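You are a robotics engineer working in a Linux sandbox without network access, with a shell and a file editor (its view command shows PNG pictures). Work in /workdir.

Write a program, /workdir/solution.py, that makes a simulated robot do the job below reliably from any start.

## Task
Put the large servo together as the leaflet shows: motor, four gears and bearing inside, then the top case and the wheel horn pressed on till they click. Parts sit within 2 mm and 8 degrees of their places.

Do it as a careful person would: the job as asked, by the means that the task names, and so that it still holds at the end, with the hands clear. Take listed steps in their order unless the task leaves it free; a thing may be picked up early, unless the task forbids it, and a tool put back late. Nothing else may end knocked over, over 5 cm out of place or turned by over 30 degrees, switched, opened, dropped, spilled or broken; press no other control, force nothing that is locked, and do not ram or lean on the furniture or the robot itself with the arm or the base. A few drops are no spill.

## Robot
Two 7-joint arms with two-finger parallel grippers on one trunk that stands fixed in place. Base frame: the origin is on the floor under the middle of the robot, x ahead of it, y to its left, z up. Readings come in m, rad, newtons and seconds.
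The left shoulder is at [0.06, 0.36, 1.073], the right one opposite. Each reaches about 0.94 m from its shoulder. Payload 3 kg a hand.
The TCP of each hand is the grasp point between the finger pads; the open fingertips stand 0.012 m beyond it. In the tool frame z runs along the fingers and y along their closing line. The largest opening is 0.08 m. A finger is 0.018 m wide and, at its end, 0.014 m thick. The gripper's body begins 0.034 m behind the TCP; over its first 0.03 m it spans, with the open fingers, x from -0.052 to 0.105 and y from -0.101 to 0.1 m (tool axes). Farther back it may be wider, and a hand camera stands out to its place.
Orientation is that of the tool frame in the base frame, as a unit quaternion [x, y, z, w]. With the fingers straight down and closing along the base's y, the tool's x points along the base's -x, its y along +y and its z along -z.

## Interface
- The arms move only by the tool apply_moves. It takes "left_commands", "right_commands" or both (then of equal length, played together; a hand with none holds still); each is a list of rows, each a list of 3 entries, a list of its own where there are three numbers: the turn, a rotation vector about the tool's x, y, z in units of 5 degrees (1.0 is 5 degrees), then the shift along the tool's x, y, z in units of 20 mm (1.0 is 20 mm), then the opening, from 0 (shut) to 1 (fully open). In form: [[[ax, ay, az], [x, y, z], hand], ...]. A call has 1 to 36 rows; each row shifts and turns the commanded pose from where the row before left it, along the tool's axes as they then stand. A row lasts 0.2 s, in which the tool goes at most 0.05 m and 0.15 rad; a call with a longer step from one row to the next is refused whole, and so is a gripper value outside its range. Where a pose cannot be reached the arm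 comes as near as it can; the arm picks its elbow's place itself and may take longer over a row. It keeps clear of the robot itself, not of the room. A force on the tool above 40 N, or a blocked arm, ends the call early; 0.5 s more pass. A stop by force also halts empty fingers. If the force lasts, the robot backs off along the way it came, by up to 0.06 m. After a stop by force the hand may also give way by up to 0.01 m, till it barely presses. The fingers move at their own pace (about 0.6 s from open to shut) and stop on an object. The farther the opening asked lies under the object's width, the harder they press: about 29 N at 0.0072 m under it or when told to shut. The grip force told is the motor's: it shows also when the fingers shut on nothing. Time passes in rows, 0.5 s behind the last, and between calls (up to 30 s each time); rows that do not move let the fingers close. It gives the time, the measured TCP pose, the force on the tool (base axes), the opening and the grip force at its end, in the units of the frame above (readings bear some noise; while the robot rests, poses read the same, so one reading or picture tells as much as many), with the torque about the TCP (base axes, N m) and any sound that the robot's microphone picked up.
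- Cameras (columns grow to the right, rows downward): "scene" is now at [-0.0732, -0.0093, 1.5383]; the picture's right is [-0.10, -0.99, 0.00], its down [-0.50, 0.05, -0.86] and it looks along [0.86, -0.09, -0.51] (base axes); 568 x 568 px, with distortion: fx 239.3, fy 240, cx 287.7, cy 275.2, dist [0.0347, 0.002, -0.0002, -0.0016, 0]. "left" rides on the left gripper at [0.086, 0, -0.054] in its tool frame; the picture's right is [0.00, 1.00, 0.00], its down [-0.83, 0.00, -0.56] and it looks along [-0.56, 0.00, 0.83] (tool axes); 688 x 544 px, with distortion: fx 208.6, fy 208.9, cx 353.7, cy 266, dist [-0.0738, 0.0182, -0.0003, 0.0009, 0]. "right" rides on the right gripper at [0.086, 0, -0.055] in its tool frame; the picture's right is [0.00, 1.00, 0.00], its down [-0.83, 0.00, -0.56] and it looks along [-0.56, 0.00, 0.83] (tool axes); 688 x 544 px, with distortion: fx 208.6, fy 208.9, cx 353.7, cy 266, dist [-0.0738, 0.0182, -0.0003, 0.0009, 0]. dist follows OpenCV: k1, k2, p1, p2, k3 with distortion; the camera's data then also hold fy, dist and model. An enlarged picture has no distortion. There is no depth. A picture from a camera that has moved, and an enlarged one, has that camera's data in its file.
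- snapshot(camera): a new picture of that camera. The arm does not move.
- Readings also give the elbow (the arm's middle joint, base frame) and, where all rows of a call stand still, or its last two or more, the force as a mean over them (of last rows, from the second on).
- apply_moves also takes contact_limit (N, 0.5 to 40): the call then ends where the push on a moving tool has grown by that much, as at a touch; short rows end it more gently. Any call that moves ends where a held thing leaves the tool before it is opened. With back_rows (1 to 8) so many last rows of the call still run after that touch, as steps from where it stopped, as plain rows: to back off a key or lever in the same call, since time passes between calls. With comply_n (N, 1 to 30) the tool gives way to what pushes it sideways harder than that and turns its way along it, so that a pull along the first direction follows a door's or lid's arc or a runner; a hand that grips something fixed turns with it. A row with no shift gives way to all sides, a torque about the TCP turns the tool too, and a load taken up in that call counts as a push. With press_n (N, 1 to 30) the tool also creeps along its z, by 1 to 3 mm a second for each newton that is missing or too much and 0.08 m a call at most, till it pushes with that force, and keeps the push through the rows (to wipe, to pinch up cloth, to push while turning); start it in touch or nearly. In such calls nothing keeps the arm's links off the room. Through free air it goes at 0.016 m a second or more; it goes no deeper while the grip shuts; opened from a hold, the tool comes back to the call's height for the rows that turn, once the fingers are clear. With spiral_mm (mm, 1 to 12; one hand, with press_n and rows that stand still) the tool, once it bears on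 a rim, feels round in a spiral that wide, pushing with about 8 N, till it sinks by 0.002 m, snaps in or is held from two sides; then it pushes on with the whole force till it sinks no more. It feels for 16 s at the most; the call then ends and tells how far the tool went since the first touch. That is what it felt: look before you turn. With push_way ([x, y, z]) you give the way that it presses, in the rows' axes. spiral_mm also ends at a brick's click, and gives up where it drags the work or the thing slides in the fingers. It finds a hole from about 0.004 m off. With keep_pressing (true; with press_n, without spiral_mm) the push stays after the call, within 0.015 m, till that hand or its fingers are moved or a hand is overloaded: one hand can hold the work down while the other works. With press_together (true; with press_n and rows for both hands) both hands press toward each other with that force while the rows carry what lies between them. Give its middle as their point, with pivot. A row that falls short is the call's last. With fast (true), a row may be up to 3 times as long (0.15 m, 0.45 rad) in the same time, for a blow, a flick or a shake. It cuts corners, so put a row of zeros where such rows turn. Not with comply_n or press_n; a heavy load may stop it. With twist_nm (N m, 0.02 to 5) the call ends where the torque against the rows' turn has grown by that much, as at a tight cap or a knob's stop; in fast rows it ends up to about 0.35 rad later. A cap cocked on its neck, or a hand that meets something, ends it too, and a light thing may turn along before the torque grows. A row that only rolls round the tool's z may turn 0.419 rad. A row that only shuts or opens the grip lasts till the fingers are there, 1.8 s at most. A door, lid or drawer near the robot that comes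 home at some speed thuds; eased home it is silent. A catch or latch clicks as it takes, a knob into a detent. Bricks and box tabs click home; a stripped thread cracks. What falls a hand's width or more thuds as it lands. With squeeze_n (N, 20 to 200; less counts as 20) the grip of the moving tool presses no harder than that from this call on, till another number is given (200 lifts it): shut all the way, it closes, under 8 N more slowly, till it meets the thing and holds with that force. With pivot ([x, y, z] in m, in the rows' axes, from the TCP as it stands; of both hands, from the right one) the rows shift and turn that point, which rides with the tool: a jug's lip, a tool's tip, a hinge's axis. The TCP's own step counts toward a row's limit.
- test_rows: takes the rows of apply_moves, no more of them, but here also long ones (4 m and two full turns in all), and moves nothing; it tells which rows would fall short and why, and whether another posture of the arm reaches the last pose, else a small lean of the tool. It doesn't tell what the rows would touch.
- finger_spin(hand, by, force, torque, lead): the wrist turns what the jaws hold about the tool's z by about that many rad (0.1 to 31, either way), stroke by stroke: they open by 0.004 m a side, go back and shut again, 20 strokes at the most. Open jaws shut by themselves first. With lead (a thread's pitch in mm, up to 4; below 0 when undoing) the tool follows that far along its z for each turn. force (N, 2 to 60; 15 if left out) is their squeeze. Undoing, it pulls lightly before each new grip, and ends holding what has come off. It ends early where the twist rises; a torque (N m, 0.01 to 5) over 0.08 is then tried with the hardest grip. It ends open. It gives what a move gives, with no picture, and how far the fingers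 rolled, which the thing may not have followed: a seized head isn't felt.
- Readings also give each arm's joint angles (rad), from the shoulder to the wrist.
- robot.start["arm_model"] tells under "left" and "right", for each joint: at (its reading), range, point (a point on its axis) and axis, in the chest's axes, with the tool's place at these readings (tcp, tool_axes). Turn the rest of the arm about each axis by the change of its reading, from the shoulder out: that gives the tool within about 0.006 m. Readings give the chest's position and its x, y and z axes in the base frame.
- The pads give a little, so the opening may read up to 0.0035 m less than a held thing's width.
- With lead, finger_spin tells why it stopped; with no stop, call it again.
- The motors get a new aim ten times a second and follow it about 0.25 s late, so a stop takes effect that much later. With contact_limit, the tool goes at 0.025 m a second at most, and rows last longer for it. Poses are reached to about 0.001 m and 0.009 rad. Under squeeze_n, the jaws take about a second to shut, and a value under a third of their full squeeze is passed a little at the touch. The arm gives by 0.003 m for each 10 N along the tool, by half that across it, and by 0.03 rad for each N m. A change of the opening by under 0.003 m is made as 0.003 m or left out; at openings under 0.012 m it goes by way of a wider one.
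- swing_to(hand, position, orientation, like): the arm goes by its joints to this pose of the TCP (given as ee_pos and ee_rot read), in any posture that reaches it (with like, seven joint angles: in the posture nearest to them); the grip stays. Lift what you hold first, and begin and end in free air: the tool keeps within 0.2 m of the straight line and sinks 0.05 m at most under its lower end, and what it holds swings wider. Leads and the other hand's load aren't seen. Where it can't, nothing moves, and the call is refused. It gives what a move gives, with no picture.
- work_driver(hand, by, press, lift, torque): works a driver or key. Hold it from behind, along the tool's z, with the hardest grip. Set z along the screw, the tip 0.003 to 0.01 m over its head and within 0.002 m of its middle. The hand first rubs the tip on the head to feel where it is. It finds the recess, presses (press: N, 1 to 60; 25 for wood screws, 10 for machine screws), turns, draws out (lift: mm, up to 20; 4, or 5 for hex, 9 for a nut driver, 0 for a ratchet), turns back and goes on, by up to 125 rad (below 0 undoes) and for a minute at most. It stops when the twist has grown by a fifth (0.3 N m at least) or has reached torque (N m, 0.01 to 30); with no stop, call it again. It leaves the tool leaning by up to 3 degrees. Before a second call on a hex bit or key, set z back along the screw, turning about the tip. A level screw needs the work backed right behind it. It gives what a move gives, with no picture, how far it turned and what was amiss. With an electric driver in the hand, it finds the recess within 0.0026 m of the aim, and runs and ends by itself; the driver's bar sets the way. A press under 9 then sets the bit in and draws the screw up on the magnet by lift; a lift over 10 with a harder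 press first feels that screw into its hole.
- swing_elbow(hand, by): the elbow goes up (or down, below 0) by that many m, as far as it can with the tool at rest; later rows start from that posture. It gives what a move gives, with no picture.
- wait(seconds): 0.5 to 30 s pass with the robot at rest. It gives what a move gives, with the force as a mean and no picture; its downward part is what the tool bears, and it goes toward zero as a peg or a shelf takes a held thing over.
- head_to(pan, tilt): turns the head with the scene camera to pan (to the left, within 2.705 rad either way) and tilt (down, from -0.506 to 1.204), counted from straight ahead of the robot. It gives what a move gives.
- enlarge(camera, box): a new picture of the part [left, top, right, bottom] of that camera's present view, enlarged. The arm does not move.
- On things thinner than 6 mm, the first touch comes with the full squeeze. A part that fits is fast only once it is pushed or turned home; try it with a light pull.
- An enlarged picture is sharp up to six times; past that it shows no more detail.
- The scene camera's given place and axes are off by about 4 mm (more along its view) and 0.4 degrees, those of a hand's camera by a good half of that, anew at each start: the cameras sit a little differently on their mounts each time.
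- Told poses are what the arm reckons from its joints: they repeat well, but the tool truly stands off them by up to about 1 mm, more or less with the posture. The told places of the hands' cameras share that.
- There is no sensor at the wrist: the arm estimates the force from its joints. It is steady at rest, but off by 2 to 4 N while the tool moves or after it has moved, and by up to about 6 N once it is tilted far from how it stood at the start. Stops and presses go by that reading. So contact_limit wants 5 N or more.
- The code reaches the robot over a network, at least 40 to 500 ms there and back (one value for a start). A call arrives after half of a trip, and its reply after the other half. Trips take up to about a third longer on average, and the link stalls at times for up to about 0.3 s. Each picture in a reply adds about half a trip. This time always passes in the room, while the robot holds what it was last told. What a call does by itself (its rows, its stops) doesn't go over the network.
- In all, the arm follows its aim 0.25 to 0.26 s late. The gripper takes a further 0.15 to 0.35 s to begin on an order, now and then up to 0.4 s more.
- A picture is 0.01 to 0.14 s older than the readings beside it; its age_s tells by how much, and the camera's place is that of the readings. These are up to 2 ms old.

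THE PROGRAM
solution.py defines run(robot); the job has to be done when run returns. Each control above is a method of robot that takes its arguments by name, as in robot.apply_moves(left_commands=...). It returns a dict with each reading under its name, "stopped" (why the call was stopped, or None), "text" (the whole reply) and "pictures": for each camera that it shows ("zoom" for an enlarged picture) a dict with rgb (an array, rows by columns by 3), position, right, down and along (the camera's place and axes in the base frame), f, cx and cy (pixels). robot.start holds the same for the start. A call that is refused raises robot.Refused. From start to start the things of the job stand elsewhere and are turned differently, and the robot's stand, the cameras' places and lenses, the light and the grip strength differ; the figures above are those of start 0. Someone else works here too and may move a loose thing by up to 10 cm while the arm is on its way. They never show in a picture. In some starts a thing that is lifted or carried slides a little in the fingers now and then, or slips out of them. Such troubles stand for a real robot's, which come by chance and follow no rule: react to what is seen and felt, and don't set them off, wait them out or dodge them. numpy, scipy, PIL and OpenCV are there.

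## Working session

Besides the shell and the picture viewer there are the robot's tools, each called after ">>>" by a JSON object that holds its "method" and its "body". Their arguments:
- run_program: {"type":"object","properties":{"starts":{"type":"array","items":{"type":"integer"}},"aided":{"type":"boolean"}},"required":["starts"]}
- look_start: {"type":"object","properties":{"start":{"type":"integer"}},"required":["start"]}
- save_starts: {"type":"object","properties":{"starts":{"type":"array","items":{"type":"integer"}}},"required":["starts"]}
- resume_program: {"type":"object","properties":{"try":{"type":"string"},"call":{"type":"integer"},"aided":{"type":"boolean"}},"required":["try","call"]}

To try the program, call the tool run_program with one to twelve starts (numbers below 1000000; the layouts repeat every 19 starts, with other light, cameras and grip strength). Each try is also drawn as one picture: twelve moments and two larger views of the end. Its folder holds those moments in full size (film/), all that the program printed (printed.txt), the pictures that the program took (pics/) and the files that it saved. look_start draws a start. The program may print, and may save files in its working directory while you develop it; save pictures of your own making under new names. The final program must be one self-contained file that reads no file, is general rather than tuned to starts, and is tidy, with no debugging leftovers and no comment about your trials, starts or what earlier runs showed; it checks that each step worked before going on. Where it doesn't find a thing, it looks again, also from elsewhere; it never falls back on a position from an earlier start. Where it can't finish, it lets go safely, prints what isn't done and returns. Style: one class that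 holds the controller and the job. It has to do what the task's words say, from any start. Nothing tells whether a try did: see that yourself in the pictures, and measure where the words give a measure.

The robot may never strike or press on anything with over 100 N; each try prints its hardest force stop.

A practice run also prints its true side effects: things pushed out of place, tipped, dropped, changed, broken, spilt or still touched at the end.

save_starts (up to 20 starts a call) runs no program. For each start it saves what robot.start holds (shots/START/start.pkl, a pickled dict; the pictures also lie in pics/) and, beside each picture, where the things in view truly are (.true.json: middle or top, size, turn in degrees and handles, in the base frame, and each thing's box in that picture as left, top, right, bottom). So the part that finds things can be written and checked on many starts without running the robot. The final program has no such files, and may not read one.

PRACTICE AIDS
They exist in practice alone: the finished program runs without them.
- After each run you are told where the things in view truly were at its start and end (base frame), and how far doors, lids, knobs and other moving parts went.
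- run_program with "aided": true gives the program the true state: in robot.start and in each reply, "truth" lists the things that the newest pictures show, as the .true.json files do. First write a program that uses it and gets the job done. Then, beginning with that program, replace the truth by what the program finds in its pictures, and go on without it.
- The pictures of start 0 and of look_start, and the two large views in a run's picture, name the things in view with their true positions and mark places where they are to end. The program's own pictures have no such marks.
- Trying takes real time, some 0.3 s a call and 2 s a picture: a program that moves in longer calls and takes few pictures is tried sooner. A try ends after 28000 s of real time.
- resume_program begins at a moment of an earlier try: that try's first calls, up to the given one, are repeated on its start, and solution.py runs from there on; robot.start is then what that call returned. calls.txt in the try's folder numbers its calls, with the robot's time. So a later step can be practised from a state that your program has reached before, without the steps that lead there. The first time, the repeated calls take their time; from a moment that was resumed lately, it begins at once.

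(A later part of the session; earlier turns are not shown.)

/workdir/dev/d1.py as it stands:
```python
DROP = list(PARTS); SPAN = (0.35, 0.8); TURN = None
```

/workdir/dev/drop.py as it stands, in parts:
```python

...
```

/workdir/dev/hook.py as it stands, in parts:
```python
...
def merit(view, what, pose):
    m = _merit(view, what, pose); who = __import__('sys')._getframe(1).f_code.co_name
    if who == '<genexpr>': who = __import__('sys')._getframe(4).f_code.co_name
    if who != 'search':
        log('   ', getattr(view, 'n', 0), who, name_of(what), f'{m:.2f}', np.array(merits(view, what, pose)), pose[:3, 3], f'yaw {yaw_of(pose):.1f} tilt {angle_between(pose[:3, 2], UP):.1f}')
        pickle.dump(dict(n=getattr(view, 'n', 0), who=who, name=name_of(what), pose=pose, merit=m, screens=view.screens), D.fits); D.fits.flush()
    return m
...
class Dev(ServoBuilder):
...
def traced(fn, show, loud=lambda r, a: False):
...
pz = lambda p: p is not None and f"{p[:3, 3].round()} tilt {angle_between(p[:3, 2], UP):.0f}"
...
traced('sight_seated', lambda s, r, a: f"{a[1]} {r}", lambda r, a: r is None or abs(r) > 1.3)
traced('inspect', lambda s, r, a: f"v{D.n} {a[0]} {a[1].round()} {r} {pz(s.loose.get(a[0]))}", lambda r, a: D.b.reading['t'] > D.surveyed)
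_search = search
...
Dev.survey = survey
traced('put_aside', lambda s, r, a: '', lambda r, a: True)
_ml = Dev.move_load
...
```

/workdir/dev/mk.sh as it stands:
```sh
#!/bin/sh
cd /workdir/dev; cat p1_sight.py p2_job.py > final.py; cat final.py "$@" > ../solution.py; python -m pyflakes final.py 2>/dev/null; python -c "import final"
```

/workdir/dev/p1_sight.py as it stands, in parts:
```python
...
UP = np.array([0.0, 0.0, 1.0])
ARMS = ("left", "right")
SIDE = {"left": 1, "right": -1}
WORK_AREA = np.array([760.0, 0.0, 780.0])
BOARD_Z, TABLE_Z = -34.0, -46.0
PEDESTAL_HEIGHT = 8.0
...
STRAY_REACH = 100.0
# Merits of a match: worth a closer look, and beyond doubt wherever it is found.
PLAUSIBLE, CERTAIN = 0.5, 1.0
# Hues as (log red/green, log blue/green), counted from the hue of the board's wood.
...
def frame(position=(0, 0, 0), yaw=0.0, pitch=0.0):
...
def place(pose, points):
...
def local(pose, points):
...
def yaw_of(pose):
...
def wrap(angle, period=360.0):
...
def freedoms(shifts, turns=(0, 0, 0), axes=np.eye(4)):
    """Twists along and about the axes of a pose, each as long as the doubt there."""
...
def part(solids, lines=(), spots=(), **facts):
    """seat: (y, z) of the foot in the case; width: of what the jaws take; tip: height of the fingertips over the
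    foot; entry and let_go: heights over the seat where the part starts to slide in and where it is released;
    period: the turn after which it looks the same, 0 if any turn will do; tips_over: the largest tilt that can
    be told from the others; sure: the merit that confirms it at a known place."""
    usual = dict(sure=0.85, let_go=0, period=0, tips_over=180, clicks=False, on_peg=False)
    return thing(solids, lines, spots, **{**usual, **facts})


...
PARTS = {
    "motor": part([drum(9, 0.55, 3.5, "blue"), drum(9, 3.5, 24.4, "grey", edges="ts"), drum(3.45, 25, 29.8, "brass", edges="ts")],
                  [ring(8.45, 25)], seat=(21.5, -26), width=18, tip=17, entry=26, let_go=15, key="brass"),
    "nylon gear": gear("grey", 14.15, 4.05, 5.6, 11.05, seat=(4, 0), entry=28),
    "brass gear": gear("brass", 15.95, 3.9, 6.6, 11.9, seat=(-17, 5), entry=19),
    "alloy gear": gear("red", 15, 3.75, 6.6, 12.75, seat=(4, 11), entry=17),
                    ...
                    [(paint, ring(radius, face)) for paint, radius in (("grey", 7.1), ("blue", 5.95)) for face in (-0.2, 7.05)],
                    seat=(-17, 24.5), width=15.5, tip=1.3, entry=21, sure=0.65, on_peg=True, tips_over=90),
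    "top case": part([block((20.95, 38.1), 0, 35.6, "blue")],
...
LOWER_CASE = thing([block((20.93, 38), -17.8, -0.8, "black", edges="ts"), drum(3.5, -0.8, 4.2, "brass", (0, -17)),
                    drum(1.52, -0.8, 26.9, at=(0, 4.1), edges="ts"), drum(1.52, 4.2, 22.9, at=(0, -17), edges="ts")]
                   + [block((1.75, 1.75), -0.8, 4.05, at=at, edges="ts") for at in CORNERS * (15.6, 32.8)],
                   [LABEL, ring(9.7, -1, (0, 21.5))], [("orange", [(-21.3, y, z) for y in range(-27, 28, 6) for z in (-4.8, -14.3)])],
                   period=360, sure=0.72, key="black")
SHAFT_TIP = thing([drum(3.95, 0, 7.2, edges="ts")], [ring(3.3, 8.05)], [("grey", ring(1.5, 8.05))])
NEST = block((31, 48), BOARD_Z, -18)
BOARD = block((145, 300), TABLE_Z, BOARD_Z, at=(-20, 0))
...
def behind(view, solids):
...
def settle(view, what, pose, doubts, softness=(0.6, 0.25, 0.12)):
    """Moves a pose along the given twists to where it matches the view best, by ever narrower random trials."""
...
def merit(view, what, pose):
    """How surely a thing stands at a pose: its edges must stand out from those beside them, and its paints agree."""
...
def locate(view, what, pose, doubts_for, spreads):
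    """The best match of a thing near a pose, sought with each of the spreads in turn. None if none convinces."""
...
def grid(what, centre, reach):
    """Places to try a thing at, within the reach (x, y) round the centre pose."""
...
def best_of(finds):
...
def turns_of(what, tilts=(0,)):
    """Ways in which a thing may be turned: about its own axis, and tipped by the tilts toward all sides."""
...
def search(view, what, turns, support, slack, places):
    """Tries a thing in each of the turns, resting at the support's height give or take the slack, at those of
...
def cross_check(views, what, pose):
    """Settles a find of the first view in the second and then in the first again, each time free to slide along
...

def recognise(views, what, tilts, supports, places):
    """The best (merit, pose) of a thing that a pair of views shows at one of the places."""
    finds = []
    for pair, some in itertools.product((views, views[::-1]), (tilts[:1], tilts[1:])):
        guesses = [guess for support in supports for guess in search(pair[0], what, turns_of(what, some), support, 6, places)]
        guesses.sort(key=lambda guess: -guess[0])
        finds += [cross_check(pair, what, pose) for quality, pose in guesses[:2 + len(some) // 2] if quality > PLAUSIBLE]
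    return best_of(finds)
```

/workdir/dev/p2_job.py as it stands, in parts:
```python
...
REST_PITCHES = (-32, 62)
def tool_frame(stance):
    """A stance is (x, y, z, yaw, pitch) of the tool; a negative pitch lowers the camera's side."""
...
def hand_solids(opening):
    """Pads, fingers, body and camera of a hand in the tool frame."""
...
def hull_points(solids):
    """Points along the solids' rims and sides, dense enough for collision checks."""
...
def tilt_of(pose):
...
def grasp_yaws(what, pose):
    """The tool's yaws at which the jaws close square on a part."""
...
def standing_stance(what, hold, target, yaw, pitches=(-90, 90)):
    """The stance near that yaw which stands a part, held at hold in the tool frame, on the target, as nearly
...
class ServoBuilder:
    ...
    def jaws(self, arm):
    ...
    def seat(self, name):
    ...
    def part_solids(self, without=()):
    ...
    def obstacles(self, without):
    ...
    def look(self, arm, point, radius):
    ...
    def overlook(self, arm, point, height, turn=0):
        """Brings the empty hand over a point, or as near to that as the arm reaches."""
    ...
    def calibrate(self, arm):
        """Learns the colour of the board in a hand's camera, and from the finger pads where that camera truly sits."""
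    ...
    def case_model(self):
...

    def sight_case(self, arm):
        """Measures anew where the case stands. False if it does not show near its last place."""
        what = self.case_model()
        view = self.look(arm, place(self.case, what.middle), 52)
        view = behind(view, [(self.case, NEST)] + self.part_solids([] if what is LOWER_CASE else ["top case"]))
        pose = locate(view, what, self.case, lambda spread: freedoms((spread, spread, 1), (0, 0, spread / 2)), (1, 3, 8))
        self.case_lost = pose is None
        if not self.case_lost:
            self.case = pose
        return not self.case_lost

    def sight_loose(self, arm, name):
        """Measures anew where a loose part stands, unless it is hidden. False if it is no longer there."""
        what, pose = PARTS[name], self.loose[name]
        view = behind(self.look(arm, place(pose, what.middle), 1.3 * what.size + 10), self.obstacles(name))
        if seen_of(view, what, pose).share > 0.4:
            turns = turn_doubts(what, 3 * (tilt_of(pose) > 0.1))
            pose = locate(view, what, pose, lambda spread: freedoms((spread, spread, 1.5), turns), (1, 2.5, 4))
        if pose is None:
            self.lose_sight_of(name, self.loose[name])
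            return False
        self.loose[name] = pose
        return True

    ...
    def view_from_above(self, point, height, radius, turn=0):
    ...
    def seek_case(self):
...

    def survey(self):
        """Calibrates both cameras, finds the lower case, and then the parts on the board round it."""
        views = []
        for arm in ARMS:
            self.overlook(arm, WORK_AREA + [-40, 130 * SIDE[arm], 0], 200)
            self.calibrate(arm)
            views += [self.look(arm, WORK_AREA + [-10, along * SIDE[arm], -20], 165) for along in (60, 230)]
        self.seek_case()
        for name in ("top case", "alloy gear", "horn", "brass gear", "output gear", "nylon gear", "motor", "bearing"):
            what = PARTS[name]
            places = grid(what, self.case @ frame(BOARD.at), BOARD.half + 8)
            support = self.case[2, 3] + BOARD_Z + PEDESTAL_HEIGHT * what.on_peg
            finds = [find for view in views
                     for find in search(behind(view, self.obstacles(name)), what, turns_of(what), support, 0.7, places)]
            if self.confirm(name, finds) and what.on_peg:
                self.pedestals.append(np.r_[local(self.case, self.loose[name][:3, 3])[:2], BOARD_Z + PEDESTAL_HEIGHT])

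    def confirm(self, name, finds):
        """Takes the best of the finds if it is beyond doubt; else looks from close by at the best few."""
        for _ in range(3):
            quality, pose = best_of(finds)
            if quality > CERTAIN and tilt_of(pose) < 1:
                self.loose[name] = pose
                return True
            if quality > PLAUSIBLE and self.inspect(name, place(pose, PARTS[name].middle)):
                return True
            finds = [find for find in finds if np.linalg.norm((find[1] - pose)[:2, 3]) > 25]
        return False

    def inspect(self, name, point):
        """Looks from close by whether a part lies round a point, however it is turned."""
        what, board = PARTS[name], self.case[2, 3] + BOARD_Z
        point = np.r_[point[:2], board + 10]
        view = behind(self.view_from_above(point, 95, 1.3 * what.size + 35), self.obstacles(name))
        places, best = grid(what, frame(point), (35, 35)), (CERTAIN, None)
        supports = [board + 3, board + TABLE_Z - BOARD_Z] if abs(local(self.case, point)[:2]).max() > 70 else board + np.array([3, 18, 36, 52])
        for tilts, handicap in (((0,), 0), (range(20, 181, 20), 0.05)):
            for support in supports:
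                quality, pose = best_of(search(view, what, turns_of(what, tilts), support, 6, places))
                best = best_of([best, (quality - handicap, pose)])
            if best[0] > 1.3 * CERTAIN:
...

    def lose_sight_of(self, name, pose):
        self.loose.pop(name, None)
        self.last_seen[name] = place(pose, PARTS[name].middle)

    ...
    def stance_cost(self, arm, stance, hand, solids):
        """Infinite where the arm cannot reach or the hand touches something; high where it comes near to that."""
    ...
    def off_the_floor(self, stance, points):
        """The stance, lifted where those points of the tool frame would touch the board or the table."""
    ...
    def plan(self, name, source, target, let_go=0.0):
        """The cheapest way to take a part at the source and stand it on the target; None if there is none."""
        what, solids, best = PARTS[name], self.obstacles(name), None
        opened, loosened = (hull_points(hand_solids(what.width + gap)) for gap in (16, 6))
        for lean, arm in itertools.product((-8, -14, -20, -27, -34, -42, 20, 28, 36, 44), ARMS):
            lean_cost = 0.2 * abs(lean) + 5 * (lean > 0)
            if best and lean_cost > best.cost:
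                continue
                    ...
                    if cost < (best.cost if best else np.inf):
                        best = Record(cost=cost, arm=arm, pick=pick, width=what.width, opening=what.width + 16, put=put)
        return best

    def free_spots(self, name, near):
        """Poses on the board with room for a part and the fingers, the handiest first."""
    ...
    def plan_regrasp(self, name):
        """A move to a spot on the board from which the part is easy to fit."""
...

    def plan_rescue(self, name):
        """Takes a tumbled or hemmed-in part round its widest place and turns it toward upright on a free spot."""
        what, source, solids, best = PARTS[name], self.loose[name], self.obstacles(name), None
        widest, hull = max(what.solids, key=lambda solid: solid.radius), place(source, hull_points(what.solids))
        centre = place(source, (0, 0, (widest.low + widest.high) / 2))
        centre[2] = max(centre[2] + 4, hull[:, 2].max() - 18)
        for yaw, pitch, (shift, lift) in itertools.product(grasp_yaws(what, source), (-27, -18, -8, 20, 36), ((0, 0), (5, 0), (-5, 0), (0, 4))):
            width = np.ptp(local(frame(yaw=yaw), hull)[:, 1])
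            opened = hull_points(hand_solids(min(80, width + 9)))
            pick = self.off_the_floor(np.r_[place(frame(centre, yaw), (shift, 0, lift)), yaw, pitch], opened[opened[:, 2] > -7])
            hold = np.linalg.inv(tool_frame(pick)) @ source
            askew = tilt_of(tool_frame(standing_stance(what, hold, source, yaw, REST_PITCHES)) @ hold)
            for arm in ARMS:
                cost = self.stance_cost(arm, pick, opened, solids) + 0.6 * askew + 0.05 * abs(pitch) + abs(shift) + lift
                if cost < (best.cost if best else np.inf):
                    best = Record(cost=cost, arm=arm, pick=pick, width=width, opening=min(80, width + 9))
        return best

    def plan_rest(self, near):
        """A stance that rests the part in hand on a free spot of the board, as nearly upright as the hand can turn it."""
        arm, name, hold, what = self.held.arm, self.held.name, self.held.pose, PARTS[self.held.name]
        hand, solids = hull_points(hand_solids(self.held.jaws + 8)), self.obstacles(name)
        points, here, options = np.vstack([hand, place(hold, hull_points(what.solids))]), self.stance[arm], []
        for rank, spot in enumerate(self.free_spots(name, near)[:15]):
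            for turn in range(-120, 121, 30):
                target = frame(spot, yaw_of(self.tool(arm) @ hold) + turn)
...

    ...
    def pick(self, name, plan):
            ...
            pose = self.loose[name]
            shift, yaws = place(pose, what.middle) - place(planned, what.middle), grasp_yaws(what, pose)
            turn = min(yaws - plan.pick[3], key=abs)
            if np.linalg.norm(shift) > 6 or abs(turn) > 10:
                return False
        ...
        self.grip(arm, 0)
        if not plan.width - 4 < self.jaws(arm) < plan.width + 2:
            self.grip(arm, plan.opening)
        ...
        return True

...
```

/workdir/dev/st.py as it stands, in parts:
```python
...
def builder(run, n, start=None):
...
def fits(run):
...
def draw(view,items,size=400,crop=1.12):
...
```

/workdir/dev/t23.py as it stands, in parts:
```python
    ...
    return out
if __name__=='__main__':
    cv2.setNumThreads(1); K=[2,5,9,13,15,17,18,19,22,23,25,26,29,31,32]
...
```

```bash
cd /workdir/dev; python - <<'E'
s=open('p1_sight.py').read()
a=s.index('def recognise(')
s=s[:a]+'''def recognise(views, what, tilts, supports, places):
    """The best (merit, pose) of a thing that a pair of views shows, upright or else tipped by one of the tilts."""
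    finds = []
    for some, pair in itertools.product(((0,), tilts), (views, views[::-1])):
        if len(some) and best_of(finds)[0] < 1.3 * CERTAIN:
            guesses = [guess for support in supports for guess in search(pair[0], what, turns_of(what, some), support, 6, places)]
            guesses.sort(key=lambda guess: -guess[0])
            finds += [cross_check(pair, what, pose) for quality, pose in guesses[:2 + len(some) // 2] if quality > PLAUSIBLE]
    return best_of(finds)
'''
s=s.replace('''# Merits of a match: worth a closer look, and beyond doubt wherever it is found.
PLAUSIBLE, CERTAIN = 0.5, 1.0''','''# Merits of a match: worth a closer look, good enough if nothing better shows, and beyond doubt.
PLAUSIBLE, LIKELY, CERTAIN = 0.5, 0.75, 1.0''')
s=s.replace("sure=0.65, on_peg=True, tips_over=90","sure=0.6, on_peg=True, tips_over=90").replace("usual = dict(sure=0.85,","usual = dict(sure=0.8,").replace("period=360, sure=0.72, key","period=360, sure=0.64, key")
open('p1_sight.py','w').write(s)

s=open('p2_job.py').read()
a,b=s.index('    def survey(self):'),s.index('    def lose_sight_of(')
s=s[:a]+'''    def survey(self):
        """Calibrates both cameras, finds the lower case, and then the parts on the board round it."""
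        views = []
        for arm in ARMS:
            self.overlook(arm, WORK_AREA + [-40, 130 * SIDE[arm], 0], 200)
            self.calibrate(arm)
            views += [self.look(arm, WORK_AREA + [x, y * SIDE[arm], -20], 135) for x in (50, -85) for y in (65, 235)]
        self.seek_case()
        for name in ("top case", "alloy gear", "horn", "brass gear", "output gear", "nylon gear", "motor", "bearing"):
            what = PARTS[name]
            places = grid(what, self.case @ frame(BOARD.at), BOARD.half + 12)
            support = self.case[2, 3] + BOARD_Z + PEDESTAL_HEIGHT * what.on_peg
            finds = [find for view in views
                     for find in search(behind(view, self.obstacles(name)), what, turns_of(what), support, 0.7, places)]
            self.accept(name, itertools.chain([best_of(finds)], self.closer_looks(name, finds, ())))
        for name in PARTS:
            if (name in self.loose or self.seek(name)) and PARTS[name].on_peg:
                self.pedestals.append(np.r_[local(self.case, self.loose[name][:3, 3])[:2], BOARD_Z + PEDESTAL_HEIGHT])

    def inspect(self, name, point, tilts):
        """Looks from two sides at what lies round a point. Gives the (merit, pose) of the part's best match there."""
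        what, board = PARTS[name], self.case[2, 3] + BOARD_Z
        point = np.r_[point[:2], board + 10]
        views = [behind(self.view_from_above(point, 100, 1.3 * what.size + 35, turn), self.obstacles(name)) for turn in (45, -45)]
        heights = (3, TABLE_Z - BOARD_Z) if abs(local(self.case, point)[:2]).max() > 70 else (3, 18, 36, 52)
        return recognise(views, what, tilts, board + np.array(heights), grid(what, frame(point), (35, 35)))

    def closer_looks(self, name, finds, tilts):
        """Inspects the places of the best few finds, one after the other."""
        for _ in range(3):
            quality, pose = best_of(finds)
            if quality < PLAUSIBLE:
                return
            yield self.inspect(name, place(pose, PARTS[name].middle), tilts)
            finds = [find for find in finds if np.linalg.norm((find[1] - pose)[:2, 3]) > 25]

    def sweep(self, name):
        """Looks for a part where it last was, then round there, then all over the board and the table beside it."""
        what = PARTS[name]
        tilts = np.linspace(0, what.tips_over, what.tips_over // 18 + 1)[1:]
        last = [self.last_seen.pop(name)] if name in self.last_seen else []
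        for point in last:
            yield self.inspect(name, point, tilts)
        for centre in last + [place(self.case, (x, y, 0)) for x in (-70, 40) for y in (0, 170, -170, 320, -320)]:
            centre = np.r_[centre[:2], self.case[2, 3] + BOARD_Z]
            view = behind(self.view_from_above(centre, 170, 150), self.obstacles(name))
            for some in ((0,), tilts[::-2]):
                finds = search(view, what, turns_of(what, some), centre[2] + 2, 4, grid(what, frame(centre), (130, 150)))
                yield from self.closer_looks(name, finds, tilts)
            yield 0.0, None

    def accept(self, name, finds):
        """Takes the best find so far as the part's pose, as soon as it is good enough; the bar sinks with each look."""
        best = (0.0, None)
        for count, find in enumerate(finds):
            best = best_of([best, find])
            if best[0] > max(LIKELY, CERTAIN - 0.05 * count):
                self.loose[name] = best[1]
                return True
        return False

    def seek(self, name):
        return self.accept(name, self.sweep(name))

'''+s[b:]

a,b=s.index('    def plan_rescue('),s.index('    def plan_rest(')
s=s[:a]+'''    def plan_rescue(self, name):
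        """A grip round the widest place of a tumbled or hemmed-in part. The best is one that lets the hand turn it
        upright; else any will do that gets it out into the open."""
        what, source, solids, best = PARTS[name], self.loose[name], self.obstacles(name), None
        widest, hull = max(what.solids, key=lambda solid: solid.radius), place(source, hull_points(what.solids))
        centre = place(source, (0, 0, (widest.low + widest.high) / 2))
        centre[2] = max(centre[2] + 4, hull[:, 2].max() - 18)
        square = grasp_yaws(what, source)
        for yaw, pitch in itertools.product(np.r_[square, -230:231:20], (-27, -18, -8, 20, 36)):
            across = local(frame(centre, yaw), hull)[:, 1]
            width, opening = np.ptp(across), min(80, np.ptp(across) + 9)
            opened = hull_points(hand_solids(opening))
            for shift, lift, arm in ((0, 0, "left"), (0, 0, "right")) + ((5, 0), (-5, 0), (0, 4)) * 0:
                pass
        return best

'''+s[b:]
a,b=s.index('    def plan_rescue('),s.index('    def plan_rest(')
s=s[:a]+'''    def plan_rescue(self, name):
        """A grip round the widest place of a tumbled or hemmed-in part. The best is one that lets the hand turn it
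        upright; else any will do that gets it out into the open."""
        what, source, solids, best = PARTS[name], self.loose[name], self.obstacles(name), None
        widest, hull = max(what.solids, key=lambda solid: solid.radius), place(source, hull_points(what.solids))
        centre = place(source, (0, 0, (widest.low + widest.high) / 2))
        centre[2] = max(centre[2] + 4, hull[:, 2].max() - 18)
        square = grasp_yaws(what, source)
        for yaw in np.r_[square, -230:231:20]:
            across = local(frame(centre, yaw), hull)[:, 1]
            width, opening = np.ptp(across), min(80, np.ptp(across) + 9)
            opened, skew = hull_points(hand_solids(opening)), abs(square - yaw).min()
            for pitch, (shift, lift) in itertools.product((-27, -18, -8, 20, 36), ((0, 0), (5, 0), (-5, 0), (0, 4))):
                grip = place(frame(centre, yaw), (shift, across.min() + width / 2, lift))
                pick = self.off_the_floor(np.r_[grip, yaw, pitch], opened[opened[:, 2] > -7])
                hold = np.linalg.inv(tool_frame(pick)) @ source
                askew = tilt_of(tool_frame(standing_stance(what, hold, source, yaw, REST_PITCHES)) @ hold)
                cost = 0.6 * askew + 0.05 * abs(pitch) + abs(shift) + lift + 60 * (skew > 1) + 0.3 * skew
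                for arm in ARMS if cost < (best.cost if best else np.inf) and width < 72 else ():
                    total = cost + self.stance_cost(arm, pick, opened, solids)
                    if total < (best.cost if best else np.inf):
                        best = Record(cost=total, arm=arm, pick=pick, jaws=(2, width + 2), opening=opening)
        return best

'''+s[b:]
s=s.replace("pick=pick, width=what.width, opening=what.width + 16, put=put)","pick=pick, put=put, opening=what.width + 16,\n                                      jaws=(what.width - 4, what.width + 2))")
s=s.replace('''            shift, yaws = place(pose, what.middle) - place(planned, what.middle), grasp_yaws(what, pose)
            turn = min(yaws - plan.pick[3], key=abs)
''','''            shift = place(pose, what.middle) - place(planned, what.middle)
            turn = wrap(grasp_yaws(what, pose)[0] - grasp_yaws(what, planned)[0], 180)
''')
s=s.replace("if not plan.width - 4 < self.jaws(arm) < plan.width + 2:","if not plan.jaws[0] < self.jaws(arm) < plan.jaws[1]:")
open('p2_job.py','w').write(s)
s=open('hook.py').read()
s=s.replace('''f"v{D.n} {a[0]} {a[1].round()} {r} {pz(s.loose.get(a[0]))}"''','''f"v{D.n} {a[0]} {a[1].round()} {r[0]:.2f} {pz(r[1])}"''')
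s=s.replace("if who != 'search':","if who not in ('search', 'open_merit'):")
s=s.replace("traced('put_aside'","traced('seek', lambda s, r, a: f\"{a[0]} {r} {pz(s.loose.get(a[0]))}\", lambda r, a: True)\ntraced('put_aside'")
open('hook.py','w').write(s)
E
./mk.sh hook.py; cat t12.py | head -30
```

```text
from st import *
import time
b,d=builder('017_start12',14)
def rest(what,xy,tilt,side,z=752):
    p=frame(yaw=side,pitch=tilt); p[:2,3]=np.array(xy)-place(p,what.middle)[:2]; p[2,3]=z-place(p,what.lines[:,0])[:,2].min(); return p
for name,tilt in (('motor',90),('nylon gear',180),('brass gear',137),('output gear',117),('bearing',90),('bearing',180),('horn',43),('horn',180),('top case',90)):
  for side in (10,100,200):
    what=PARTS[name]; old=b.loose.get(name); b.loose[name]=rest(what,(660,60),tilt,side); t=time.time()
    p=b.plan(name,b.loose[name],b.seat(name),what.let_go); how='direct'
    if not p: p=b.plan_regrasp(name); how='regrasp'
    if not p: p=b.plan_rescue(name); how='rescue'
    out=''
    if p and how=='rescue':
        b.held=Record(arm=p.arm,name=name,pose=np.linalg.inv(tool_frame(p.pick))@b.loose.pop(name),jaws=p.width-1.5); b.stance[p.arm]=p.pick
        b.tool=lambda arm:tool_frame(p.pick); r=b.plan_rest(p.pick[:3]); w=tool_frame(r)@b.held.pose
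        out=f'rest {r.round()} tilt {tilt_of(w):.0f} drop {place(w,hull_points(what.solids))[:,2].min()-752:.0f}'; b.held=None
    print(name,tilt,side,how,p and (p.arm,round(p.cost),p.pick.round(),round(p.width),getattr(p,'put',np.zeros(0)).round()),out,f'{time.time()-t:.0f}s')
    b.loose.pop(name,None)
    if old is not None: b.loose[name]=old
```

```bash
cd /workdir/dev; python - <<'E'
s=open('p2_job.py').read()
s=s.replace('''            self.accept(name, itertools.chain([best_of(finds)], self.closer_looks(name, finds, ())))
''','''            self.accept(name, [best_of(finds)]) or self.accept(name, self.closer_looks(name, finds, ()))
''')
s=s.replace('''            self.accept(name, [best_of(finds)]) or self.accept(name, self.closer_looks(name, finds, ()))
''','''            if not self.accept(name, [best_of(finds)]):
                self.accept(name, self.closer_looks(name, finds, ()))
''')
open('p2_job.py','w').write(s)
E
./mk.sh hook.py; cat > t26.py <<'E'
from st import *
import time, multiprocessing as mp
def rest(what,xy,tilt,side,z=752):
    p=frame(yaw=side,pitch=tilt); p[:2,3]=np.array(xy)-place(p,what.middle)[:2]; p[2,3]=z-place(p,what.lines[:,0])[:,2].min(); return p
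def one(a):
    name,tilt,xy,side=a
    b,d=builder('017_start12',14); order=list(PARTS); b.fitted=order[:order.index(name)]
    for n in b.fitted: b.loose.pop(n,None)
    what=PARTS[name]; b.loose[name]=rest(what,place(b.case,(*xy,0))[:2],tilt,side); t=time.time()
    p=b.plan(name,b.loose[name],b.seat(name),what.let_go); how='D'
    if not p: p=b.plan_regrasp(name); how='G'
    if not p: p=b.plan_rescue(name); how='R'
    return f"{how}{p.cost:.0f}" if p else '--', time.time()-t
if __name__=='__main__':
    with mp.Pool(2) as P:
        for name,tilt in (('motor',90),('alloy gear',132),('alloy gear',0),('nylon gear',180),('output gear',114),('bearing',90),('bearing',0),('horn',43),('top case',90)):
            s=18*(name=='top case')
            R=P.map(one,[(name,tilt,xy,side) for xy in ((72,10),(50+s,0),(-50-s,0),(0,68+s),(-70,105),(110,-100)) for side in (10,80)])
            print(name[:6],tilt,' '.join(r for r,t in R),f'{max(t for r,t in R):.0f}s',flush=True)
E
OMP_NUM_THREADS=1 timeout 570 python t26.py
```

```text
motor 90 R134 -- -- R154 R15 R121 R134 -- R28 R8 R52 R136 1s
alloy  132 -- -- R157 R164 R41 R141 R137 R40 R43 R39 R93 R164 1s
alloy  0 R21 R21 D22 D22 D5 D5 D5 D5 D4 D4 D23 D23 3s
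nylon  180 R71 R71 R65 R65 R58 R58 R57 R57 R61 R61 R71 R71 2s
output 114 -- -- -- -- R34 R130 R138 R96 R23 R18 R70 R147 1s
bearin 90 -- -- -- -- R23 R121 R122 R9 R91 R8 R120 R136 1s
bearin 0 D28 D28 -- -- D11 D11 D12 D12 D10 D10 D29 D29 4s
horn 43 -- -- -- -- R16 R116 R116 D23 R96 D18 R23 R117 1s
top ca 90 -- -- -- -- -- R128 R117 -- R117 R124 -- R140 1s
```

>>> {"method": "run_program", "body": {"starts": [2,8,6]}}

```text
start 2: the program ran to its end; ended at 473 s after 274 calls; force stops 0; side effects: none; picture: runs/020_start2/film.png
truly, at the start (base frame, m): servo motor middle [0.659, -0.153, 0.767], turned 147.0 degrees; nylon gear middle [0.815, 0.175, 0.766], turned -90.0 degrees; brass gear middle [0.705, 0.09, 0.766], turned -90.0 degrees; alloy gear middle [0.815, 0.085, 0.767], turned -90.0 degrees; output gear middle [0.705, 0.18, 0.774], turned -90.0 degrees; ball bearing middle [0.705, -0.155, 0.764], turned -90.0 degrees; servo top case middle [0.868, -0.248, 0.77], turned -123.0 degrees; wheel horn middle [0.673, -0.267, 0.759], turned -132.0 degrees; gear grease jar middle [0.64, 0.32, 0.769], turned -90.0 degrees; canopy polish bottle middle [0.715, 0.32, 0.789], turned -90.0 degrees; lower servo case middle [0.775, -0.04, 0.783], turned -90.0 degrees; servo building board middle [0.755, -0.04, 0.754], turned -90.0 degrees; folded teal t-shirt middle [0.688, -0.485, 0.771], turned -89.0 degrees
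truly, at the end (base frame, m): servo motor middle [0.775, -0.019, 0.775], turned -154.0 degrees; nylon gear middle [0.775, -0.036, 0.791], turned -179.0 degrees; brass gear middle [0.775, -0.057, 0.797], turned -34.0 degrees; alloy gear middle [0.775, -0.036, 0.803], turned -136.0 degrees; output gear middle [0.775, -0.057, 0.817], turned -99.0 degrees; ball bearing middle [0.775, -0.057, 0.814], turned -59.0 degrees; servo top case middle [0.775, -0.04, 0.804], turned -89.0 degrees; wheel horn middle [0.775, -0.057, 0.83], turned -89.0 degrees; gear grease jar middle [0.64, 0.32, 0.769], turned -90.0 degrees; folded teal t-shirt middle [0.688, -0.485, 0.771], turned -89.0 degrees; canopy polish bottle middle [0.715, 0.32, 0.789], turned -90.0 degrees; folded teal t-shirt middle [0.697, -0.492, 0.75], turned -91.0 degrees; red towel middle [0.73, 0.487, 0.763], its own corners [[0.682, 0.47, 0.745], [0.672, 0.405, 0.746], [0.792, 0.502, 0.745], [0.777, 0.589, 0.752]], 21% lying open; caddy middle [0.745, 0.485, 0.756], turned -90.0 degrees; bearing oil bottle middle [0.79, 0.32, 0.78], turned -90.0 degrees
255 spiral brass gear
303 spiral alloy gear
The servo is assembled.

start 8: the program ran to its end; ended at 435 s after 270 calls; force stops 0; side effects: none; picture: runs/020_start8/film.png
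truly, at the start (base frame, m): servo motor middle [0.697, -0.015, 0.767], turned -57.0 degrees; nylon gear middle [0.815, 0.225, 0.766], turned -90.0 degrees; brass gear middle [0.705, 0.14, 0.766], turned -90.0 degrees; alloy gear middle [0.815, 0.135, 0.767], turned -90.0 degrees; output gear middle [0.705, 0.23, 0.774], turned -90.0 degrees; ball bearing middle [0.705, -0.105, 0.764], turned -90.0 degrees; servo top case middle [0.813, -0.249, 0.77], turned -25.0 degrees; wheel horn middle [0.614, -0.192, 0.759], turned -38.0 degrees; gear grease jar middle [0.64, 0.37, 0.769], turned -90.0 degrees; canopy polish bottle middle [0.715, 0.37, 0.789], turned -90.0 degrees; folded teal t-shirt middle [0.688, -0.435, 0.771], turned -89.0 degrees; bearing oil bottle middle [0.79, 0.37, 0.78], turned -90.0 degrees; folded teal t-shirt middle [0.697, -0.442, 0.75], turned -91.0 degrees
truly, at the end (base frame, m): servo motor middle [0.775, 0.031, 0.775], turned -7.0 degrees; nylon gear middle [0.776, 0.014, 0.791], turned -160.0 degrees; brass gear middle [0.776, -0.007, 0.797], turned -129.0 degrees; alloy gear middle [0.775, 0.014, 0.803], turned -159.0 degrees; output gear middle [0.775, -0.007, 0.817], turned -178.0 degrees; ball bearing middle [0.775, -0.007, 0.814], turned -59.0 degrees; servo top case middle [0.775, 0.01, 0.804], turned -90.0 degrees; wheel horn middle [0.775, -0.007, 0.83], turned -45.0 degrees; gear grease jar middle [0.64, 0.37, 0.769], turned -90.0 degrees; folded teal t-shirt middle [0.688, -0.435, 0.771], turned -89.0 degrees; canopy polish bottle middle [0.715, 0.37, 0.789], turned -90.0 degrees; folded teal t-shirt middle [0.697, -0.442, 0.75], turned -91.0 degrees; red towel middle [0.73, 0.537, 0.763], its own corners [[0.682, 0.52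, 0.745], [0.672, 0.455, 0.746], [0.792, 0.552, 0.745], [0.777, 0.639, 0.752]], 21% lying open; bearing oil bottle middle [0.79, 0.37, 0.78], turned -90.0 degrees; caddy middle [0.745, 0.535, 0.756], turned -90.0 degrees
The servo is assembled.

start 6: the program ran to its end; ended at 482 s after 266 calls; force stops 0; side effects: none; picture: runs/020_start6/film.png
truly, at the start (base frame, m): servo motor middle [0.754, 0.215, 0.767], turned -93.0 degrees; nylon gear middle [0.815, 0.225, 0.766], turned -90.0 degrees; brass gear middle [0.705, 0.14, 0.766], turned -90.0 degrees; alloy gear middle [0.815, 0.135, 0.767], turned -90.0 degrees; output gear middle [0.705, 0.23, 0.774], turned -90.0 degrees; ball bearing middle [0.705, -0.105, 0.764], turned -90.0 degrees; servo top case middle [0.612, -0.228, 0.77], turned -80.0 degrees; wheel horn middle [0.76, -0.251, 0.759], turned 135.0 degrees; gear grease jar middle [0.64, 0.37, 0.769], turned -90.0 degrees; canopy polish bottle middle [0.715, 0.37, 0.789], turned -90.0 degrees; folded teal t-shirt middle [0.688, -0.435, 0.771], turned -89.0 degrees; folded teal t-shirt middle [0.697, -0.442, 0.75], turned -91.0 degrees; bearing oil bottle middle [0.79, 0.37, 0.78], turned -90.0 degrees; lower servo case middle [0.775, 0.01, 0.783], turned -90.0 degrees; servo building board middle [0.755, 0.01, 0.754], turned -90.0 degrees; red towel middle [0.73, 0.537, 0.763], its own corners [[0.682, 0.52, 0.745], [0.672, 0.455, 0.746], [0.792, 0.552, 0.745], [0.777, 0.639, 0.752]], 21% lying open
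truly, at the end (base frame, m): servo motor middle [0.775, 0.03, 0.775], turned 178.0 degrees; nylon gear middle [0.776, 0.013, 0.791], turned -159.0 degrees; brass gear middle [0.776, -0.007, 0.797], turned -128.0 degrees; alloy gear middle [0.776, 0.014, 0.803], turned -159.0 degrees; output gear middle [0.775, -0.007, 0.817], turned -177.0 degrees; ball bearing middle [0.776, -0.007, 0.814], turned -59.0 degrees; servo top case middle [0.776, 0.01, 0.804], turned -90.0 degrees; wheel horn middle [0.775, -0.007, 0.83], turned -135.0 degrees; gear grease jar middle [0.64, 0.37, 0.769], turned -90.0 degrees; folded teal t-shirt middle [0.688, -0.435, 0.771], turned -89.0 degrees; canopy polish bottle middle [0.715, 0.37, 0.789], turned -90.0 degrees; folded teal t-shirt middle [0.697, -0.442, 0.75], turned -91.0 degrees; red towel middle [0.73, 0.537, 0.763], its own corners [[0.682, 0.52, 0.745], [0.672, 0.455, 0.746], [0.792, 0.552, 0.745], [0.777, 0.639, 0.752]], 21% lying open; bearing oil bottle middle [0.79, 0.37, 0.78], turned -90.0 degrees; caddy middle [0.745, 0.535, 0.756], turned -90.0 degrees
283 spiral alloy gear
327 spiral output gear
The servo is assembled.
```

```bash
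cd /workdir/runs; for r in 020_start2 020_start6; do grep -B1 -A3 SPIRAL $r/log.txt | cut -c1-210; echo; done; grep -h "inspect\|survey" 020_*/log.txt | cut -c1-120; grep -h "slide_in\|sight_seated [a-z ]* -\?[0-9.]* (" 020_start8/log.txt | cut -c1-70 | paste -sd' ' | sed 's/  */ /g'
```

```text
 247.9   stop stopped in row 5 (right hand): the force on the tool changed by as much as was asked; the  short [ -0.26   0.07 -19.06] [-0.3 -1.7 -1. ]
 255.1   SPIRAL stopped in row 3 (right hand): it sank and bears again, or is held from two sides; the commanded pose is now the measured one stopped in row 3 (right hand): it sank and bears again, or is held f
 255.1   stop stopped in row 3 (right hand): it sank and bears again, or is held from two sides; the com short  [ 0.6  1.6 -0.6]
 255.1 slide_in brass gear short -0.24361398518385613 (0.0s)
 259.5     39 sight_case case 1.14 [0.71 0.4  0.35] [774.23 -40.41 787.32] yaw -0.5 tilt 0.0
--
 293.9   stop stopped in row 5 (left hand): the force on the tool changed by as much as was asked; the c short [ -0.22  -0.7  -17.88] [1.1 0.1 2. ]
 302.7   SPIRAL stopped in row 3 (left hand): it sank and bears again, or is held from two sides; the commanded pose is now the measured one stopped in row 3 (left hand): it sank and bears again, or is held fro
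 302.7   stop stopped in row 3 (left hand): it sank and bears again, or is held from two sides; the comm short  [ 3.7 -1.1  0.2]
 302.7 slide_in alloy gear short 1.6785191782131506 (0.0s)
 307.1     47 sight_case case 0.74 [0.53 0.19 0.42] [771.8  -42.33 786.73] yaw -1.0 tilt 0.0

 279.6   stop stopped in row 5 (left hand): the force on the tool changed by as much as was asked; the c short [ -0.36  -0.15 -17.74] [-2.3  1.  -0.6]
 283.2   SPIRAL stopped in row 3 (left hand): it sank and bears again, or is held from two sides; the commanded pose is now the measured one stopped in row 3 (left hand): it sank and bears again, or is held fro
 283.2   stop stopped in row 3 (left hand): it sank and bears again, or is held from two sides; the comm short  [-1.1  1.5  1.1]
 283.2 slide_in alloy gear short 0.14096516048755348 (0.0s)
 287.9     45 sight_case case 1.20 [0.63 0.33 0.53] [776.09  10.7  785.24] yaw 0.0 tilt 0.0
--
 324.3   stop stopped in row 5 (left hand): the force on the tool changed by as much as was asked; the c short [-0.   -0.27 -7.4 ] [-1.1  2.6 -0.1]
 326.7   SPIRAL stopped in row 3 (left hand): it sank and bears again, or is held from two sides; the commanded pose is now the measured one stopped in row 3 (left hand): it sank and bears again, or is held fro
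 326.7   stop stopped in row 3 (left hand): it sank and bears again, or is held from two sides; the comm short  [0.3 2.1 1. ]
 326.7 slide_in output gear short 0.10147851021656606 (0.0s)
 331.8     53 sight_case case 1.31 [0.67 0.32 0.59] [775.79  10.43 785.56] yaw -0.0 tilt 0.0

  94.7 inspect v12 output gear [705. 180. 774.] 1.03 [705. 181. 760.] tilt 0 (2.9s)
 118.6 inspect v14 motor [ 659. -153.  768.] 1.37 [ 660. -153.  753.] tilt 0 (1.7s)
 132.3 inspect v16 bearing [ 706. -155.  765.] 1.27 [ 705. -155.  761.] tilt 0 (2.0s)
 132.3 survey {'left': array([ 0.56, -1.31, -2.98]), 'right': array([ 1.6 ,  4.24, -1.06])} missing [] {'top case': [868
 100.7 inspect v12 output gear [705. 231. 774.] 1.04 [706. 231. 759.] tilt 0 (2.8s)
 123.4 inspect v14 motor [754. 216. 766.] 1.20 [754. 216. 751.] tilt 0 (3.3s)
 123.4 survey {'left': array([-0.14, -0.69,  0.89]), 'right': array([-1.55, -1.01,  0.56])} missing [] {'top case': [612
  93.4 inspect v12 output gear [705. 230. 773.] 1.03 [703. 231. 760.] tilt 0 (2.8s)
 116.4 inspect v14 motor [696. -14. 766.] 1.24 [697. -15. 752.] tilt 0 (3.4s)
 131.7 inspect v16 bearing [ 704. -103.  763.] 1.23 [ 705. -105.  761.] tilt 0 (1.9s)
 131.7 survey {'left': array([-1.61, -0.11, -3.8 ]), 'right': array([-0.19, -0.62,  2.05])} missing [] {'top case': [812
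 162.0 slide_in motor short -1.9862354149910288 (0.0s) 168.6 sight_seated motor -0.04433298603157709 (1.4s) 202.9 slide_in nylon gear short -0.06950836543285277 (0.0s) 209.7 sight_seated nylon gear -0.11949563927657891 (1.5s) 237.7 slide_in brass gear short 0.39035298776650507 (0.0s) 244.3 sight_seated brass gear 0.0795181057718537 (1.3s) 270.8 slide_in alloy gear short 0.09877177314729124 (0.0s) 277.3 sight_seated alloy gear 0.20308447434831578 (1.1s) 307.2 slide_in output gear short -0.14221283789299832 (0.0s) 313.9 sight_seated output gear 0.08105359937508183 (1.2s) 346.2 slide_in bearing short 0.5287594093371126 (0.0s) 352.8 sight_seated bearing 0.9056593175959051 (1.0s) 384.8 slide_in top case short 1.4884093282730646 (0.0s) 422.8 slide_in horn short 1.804820929851985 (0.0s)
```

```bash
cd /workdir/dev; grep "sight_case" ../runs/020_start2/log.txt | awk '{printf "%s %s %s %s %s %s %s| ", $2,$5,$9,$10,$11,$12,$13} NR%3==0{print ""}' | cut -c1-150 | sed -n 6,20p; CROP=1.2 python sf.py 020_start2 47:case 44:case 46:case && echo ok
```

```text
30 1.32 [773.77 -40.65 785.96] yaw -0.1| 30 1.34 [773.76 -40.73 785.93] yaw -0.1| 30 1.32 [773.76 -40.73 785.93] yaw -0.1| 
31 1.32 [774.41 -41.44 785.63] yaw 0.0| 31 1.32 [774.45 -41.5 785.57] yaw 0.0| 31 1.31 [774.45 -41.51 785.57] yaw 0.0| 
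36 1.21 [775.7 -40.26 787.62] yaw -0.4| 36 1.21 [775.72 -40.24 787.61] yaw -0.5| 36 1.21 [775.72 -40.23 787.59] yaw -0.5| 
38 1.28 [775.69 -40.2 787.72] yaw -0.4| 38 1.26 [775.69 -40.2 787.72] yaw -0.4| 38 1.26 [775.69 -40.2 787.72] yaw -0.4| 
39 1.14 [774.23 -40.41 787.32] yaw -0.5| 39 1.14 [774.22 -40.43 787.35] yaw -0.5| 39 1.14 [774.22 -40.43 787.35] yaw -0.5| 
44 1.28 [773.31 -41.75 786.07] yaw -0.1| 44 1.28 [773.34 -41.8 786.02] yaw -0.1| 44 1.28 [773.35 -41.81 786. ] yaw| 
46 1.37 ] [773.23 -41.82 785.84] yaw| 46 1.37 ] [773.23 -41.82 785.84] yaw| 46 1.37 [773.23 -41.81 785.84] yaw -0.0| 
47 0.74 [771.8 -42.33 786.73] yaw -1.0| 47 0.76 [771.85 -42.45 786.52] yaw -1.2| 47 0.76 [771.85 -42.47 786.5 ] yaw| 
52 1.07 [775.49 -40.33 787.73] yaw -0.3| 52 1.07 [775.63 -40.24 787.59] yaw -0.2| 52 1.07 [775.64 -40.23 787.58] yaw -0.1| 
54 1.12 [775.65 -40.48 787.85] yaw -0.2| 54 1.12 [775.64 -40.48 787.85] yaw -0.2| 54 1.12 [775.65 -40.47 787.85] yaw -0.2| 
55 1.18 [775.66 -39.7 787.58] yaw -0.2| 55 1.18 [775.68 -39.69 787.55] yaw -0.2| 55 1.18 [775.67 -39.7 787.57] yaw -0.2| 
60 1.24 [775.4 -39.55 787.68] yaw -0.2| 60 1.24 [775.4 -39.54 787.68] yaw -0.2| 60 1.24 [775.4 -39.54 787.68] yaw -0.2| 
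62 1.23 [775.78 -39.84 787.47] yaw -0.3| 62 1.23 [775.79 -39.83 787.46] yaw -0.3| 62 1.23 [775.78 -39.84 787.47] yaw -0.3| 
63 1.25 [775.7 -39.43 787.36] yaw -0.2| 63 1.25 [775.7 -39.42 787.35] yaw -0.2| 63 1.25 [775.7 -39.43 787.36] yaw -0.2| 
68 1.50 [774.88 -39.72 787.37] yaw -0.2| 68 1.50 [774.88 -39.73 787.38] yaw -0.2| 68 1.50 [774.88 -39.74 787.39] yaw -0.2| 
ok
```

View /tmp/a.png

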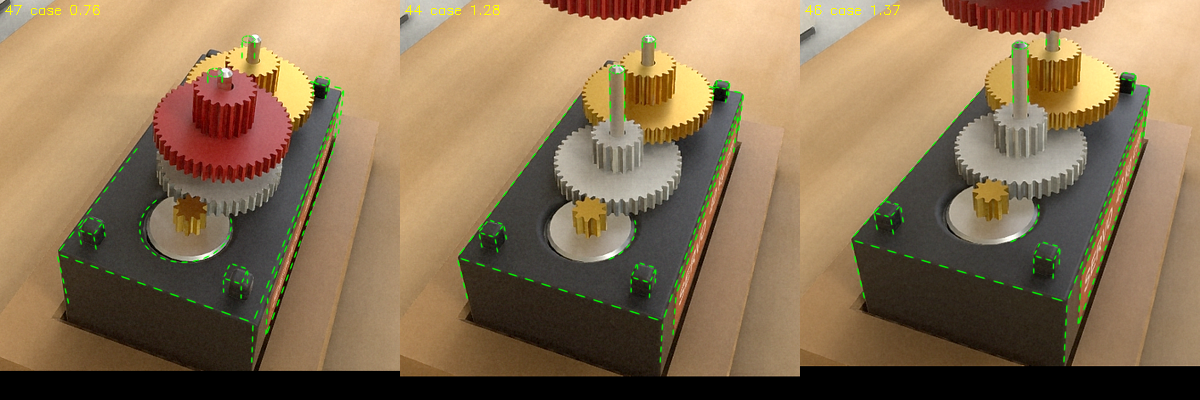

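```bash
cd /workdir/dev; cat > t27.py <<'E'
from st import *
run='020_start2'; Fs=fits(run); ims=[]
for n in (46,47,52):
    f=[f for f in Fs if f['n']==n and f['name']=='case'][-1]; v=view(run,n); v.screens=f['screens']
    p=settle(v,LOWER_CASE,f['pose'],freedoms((2,2,2),(3,3,2)),(.6,.25,.12))
    print(n,merit(v,LOWER_CASE,p),p[:3,3],Rotation.from_matrix(p[:3,:3]).as_rotvec(degrees=True))
    ims.append(draw(v,[(LOWER_CASE,p)],400))
E
python t27.py; sed -n '/ 302.7 /,/ 330/p' ../runs/020_start2/log.txt | cut -c1-130 | head -12
```

```text
46 1.371360926803106 [773.23 -41.82 785.86] [-0.05  0.29 -0.13]
47 1.178562964473927 [771.41 -42.1  787.3 ] [ 0.03 -4.12 -0.25]
52 1.0857479498581857 [775.77 -40.15 787.5 ] [ 0.28 -0.16 -0.03]
 302.7   SPIRAL stopped in row 3 (left hand): it sank and bears again, or is held from two sides; the commanded pose is now the me
 302.7   stop stopped in row 3 (left hand): it sank and bears again, or is held from two sides; the comm short  [ 3.7 -1.1  0.2]
 302.7 slide_in alloy gear short 1.6785191782131506 (0.0s)
 307.1     47 sight_case case 0.74 [0.53 0.19 0.42] [771.8  -42.33 786.73] yaw -1.0 tilt 0.0
 307.1     47 sight_case case 0.76 [0.53 0.19 0.43] [771.85 -42.45 786.52] yaw -1.2 tilt 0.0
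 307.1     47 sight_case case 0.76 [0.53 0.19 0.43] [771.85 -42.47 786.5 ] yaw -1.2 tilt 0.0
 309.2     48 sight_seated alloy gear 1.38 [0.75 0.32 0.78] [770.53 -38.75 797.21] yaw -1.0 tilt 0.0
 309.2     48 sight_seated alloy gear 1.38 [0.75 0.32 0.78] [770.54 -38.77 797.19] yaw -1.0 tilt 0.0
 309.2     48 sight_seated alloy gear 1.38 [0.75 0.32 0.78] [770.54 -38.79 797.18] yaw -1.0 tilt 0.0
 309.2 sight_seated alloy gear -0.5189870119157831 (1.3s)
 321.9     49 sight_loose output gear 1.18 [0.54 0.32 0.73] [704.95 179.71 761.93] yaw 0.0 tilt 0.0
 321.9     49 sight_loose output gear 1.18 [0.54 0.32 0.73] [704.92 179.68 761.96] yaw 0.0 tilt 0.0
```

```bash
cd /workdir/dev; python - <<'E'
s=open('p2_job.py').read()
old=s[s.index('    def sight_case('):s.index('    def sight_loose(')]
new='''    def sight_case(self, arm):
        """Measures anew where the case stands. False if it does not show near its last place. The case can rock
        in its nest; it is then taken as upright under the tips of its pins."""
        what, tips = self.case_model(), 22 * UP
        view = self.look(arm, place(self.case, what.middle), 52)
        view = behind(view, [(self.case, NEST)] + self.part_solids([] if what is LOWER_CASE else ["top case"]))
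        pose = locate(view, what, self.case,
                      lambda spread: freedoms((spread, spread, 1), (0, 2 * (spread > 1), spread / 2), self.case), (1, 4, 8))
        self.case_lost = pose is None
        if not self.case_lost:
            self.case = frame(place(pose, tips) - tips, yaw_of(pose))
        return not self.case_lost

'''
s=s.replace(old,new); open('p2_job.py','w').write(s)
E
cat > moved.py <<'E'

# ---- test hook: the belief of where a free part stands is made stale once
_att = Dev.attempt; STALE = set(); RNG2 = np.random.default_rng(int(time.time()))
def attempt(self, name):
    if name in ('motor', 'top case', 'horn') and name not in STALE:
        STALE.add(name); here = self.loose[name][:3, 3]
        spots = [s for s in self.free_spots(name, here) if 30 < np.linalg.norm(s - here) < 100]
        if spots:
            self.loose[name] = frame(spots[RNG2.integers(len(spots))], yaw_of(self.loose[name]) + 30); print('STALE', name, (self.loose[name][:3, 3] - here).round())
    return _att(self, name)
Dev.attempt = attempt
E
./mk.sh hook.py moved.py drop.py d1.py
```

```text
(no output)
```

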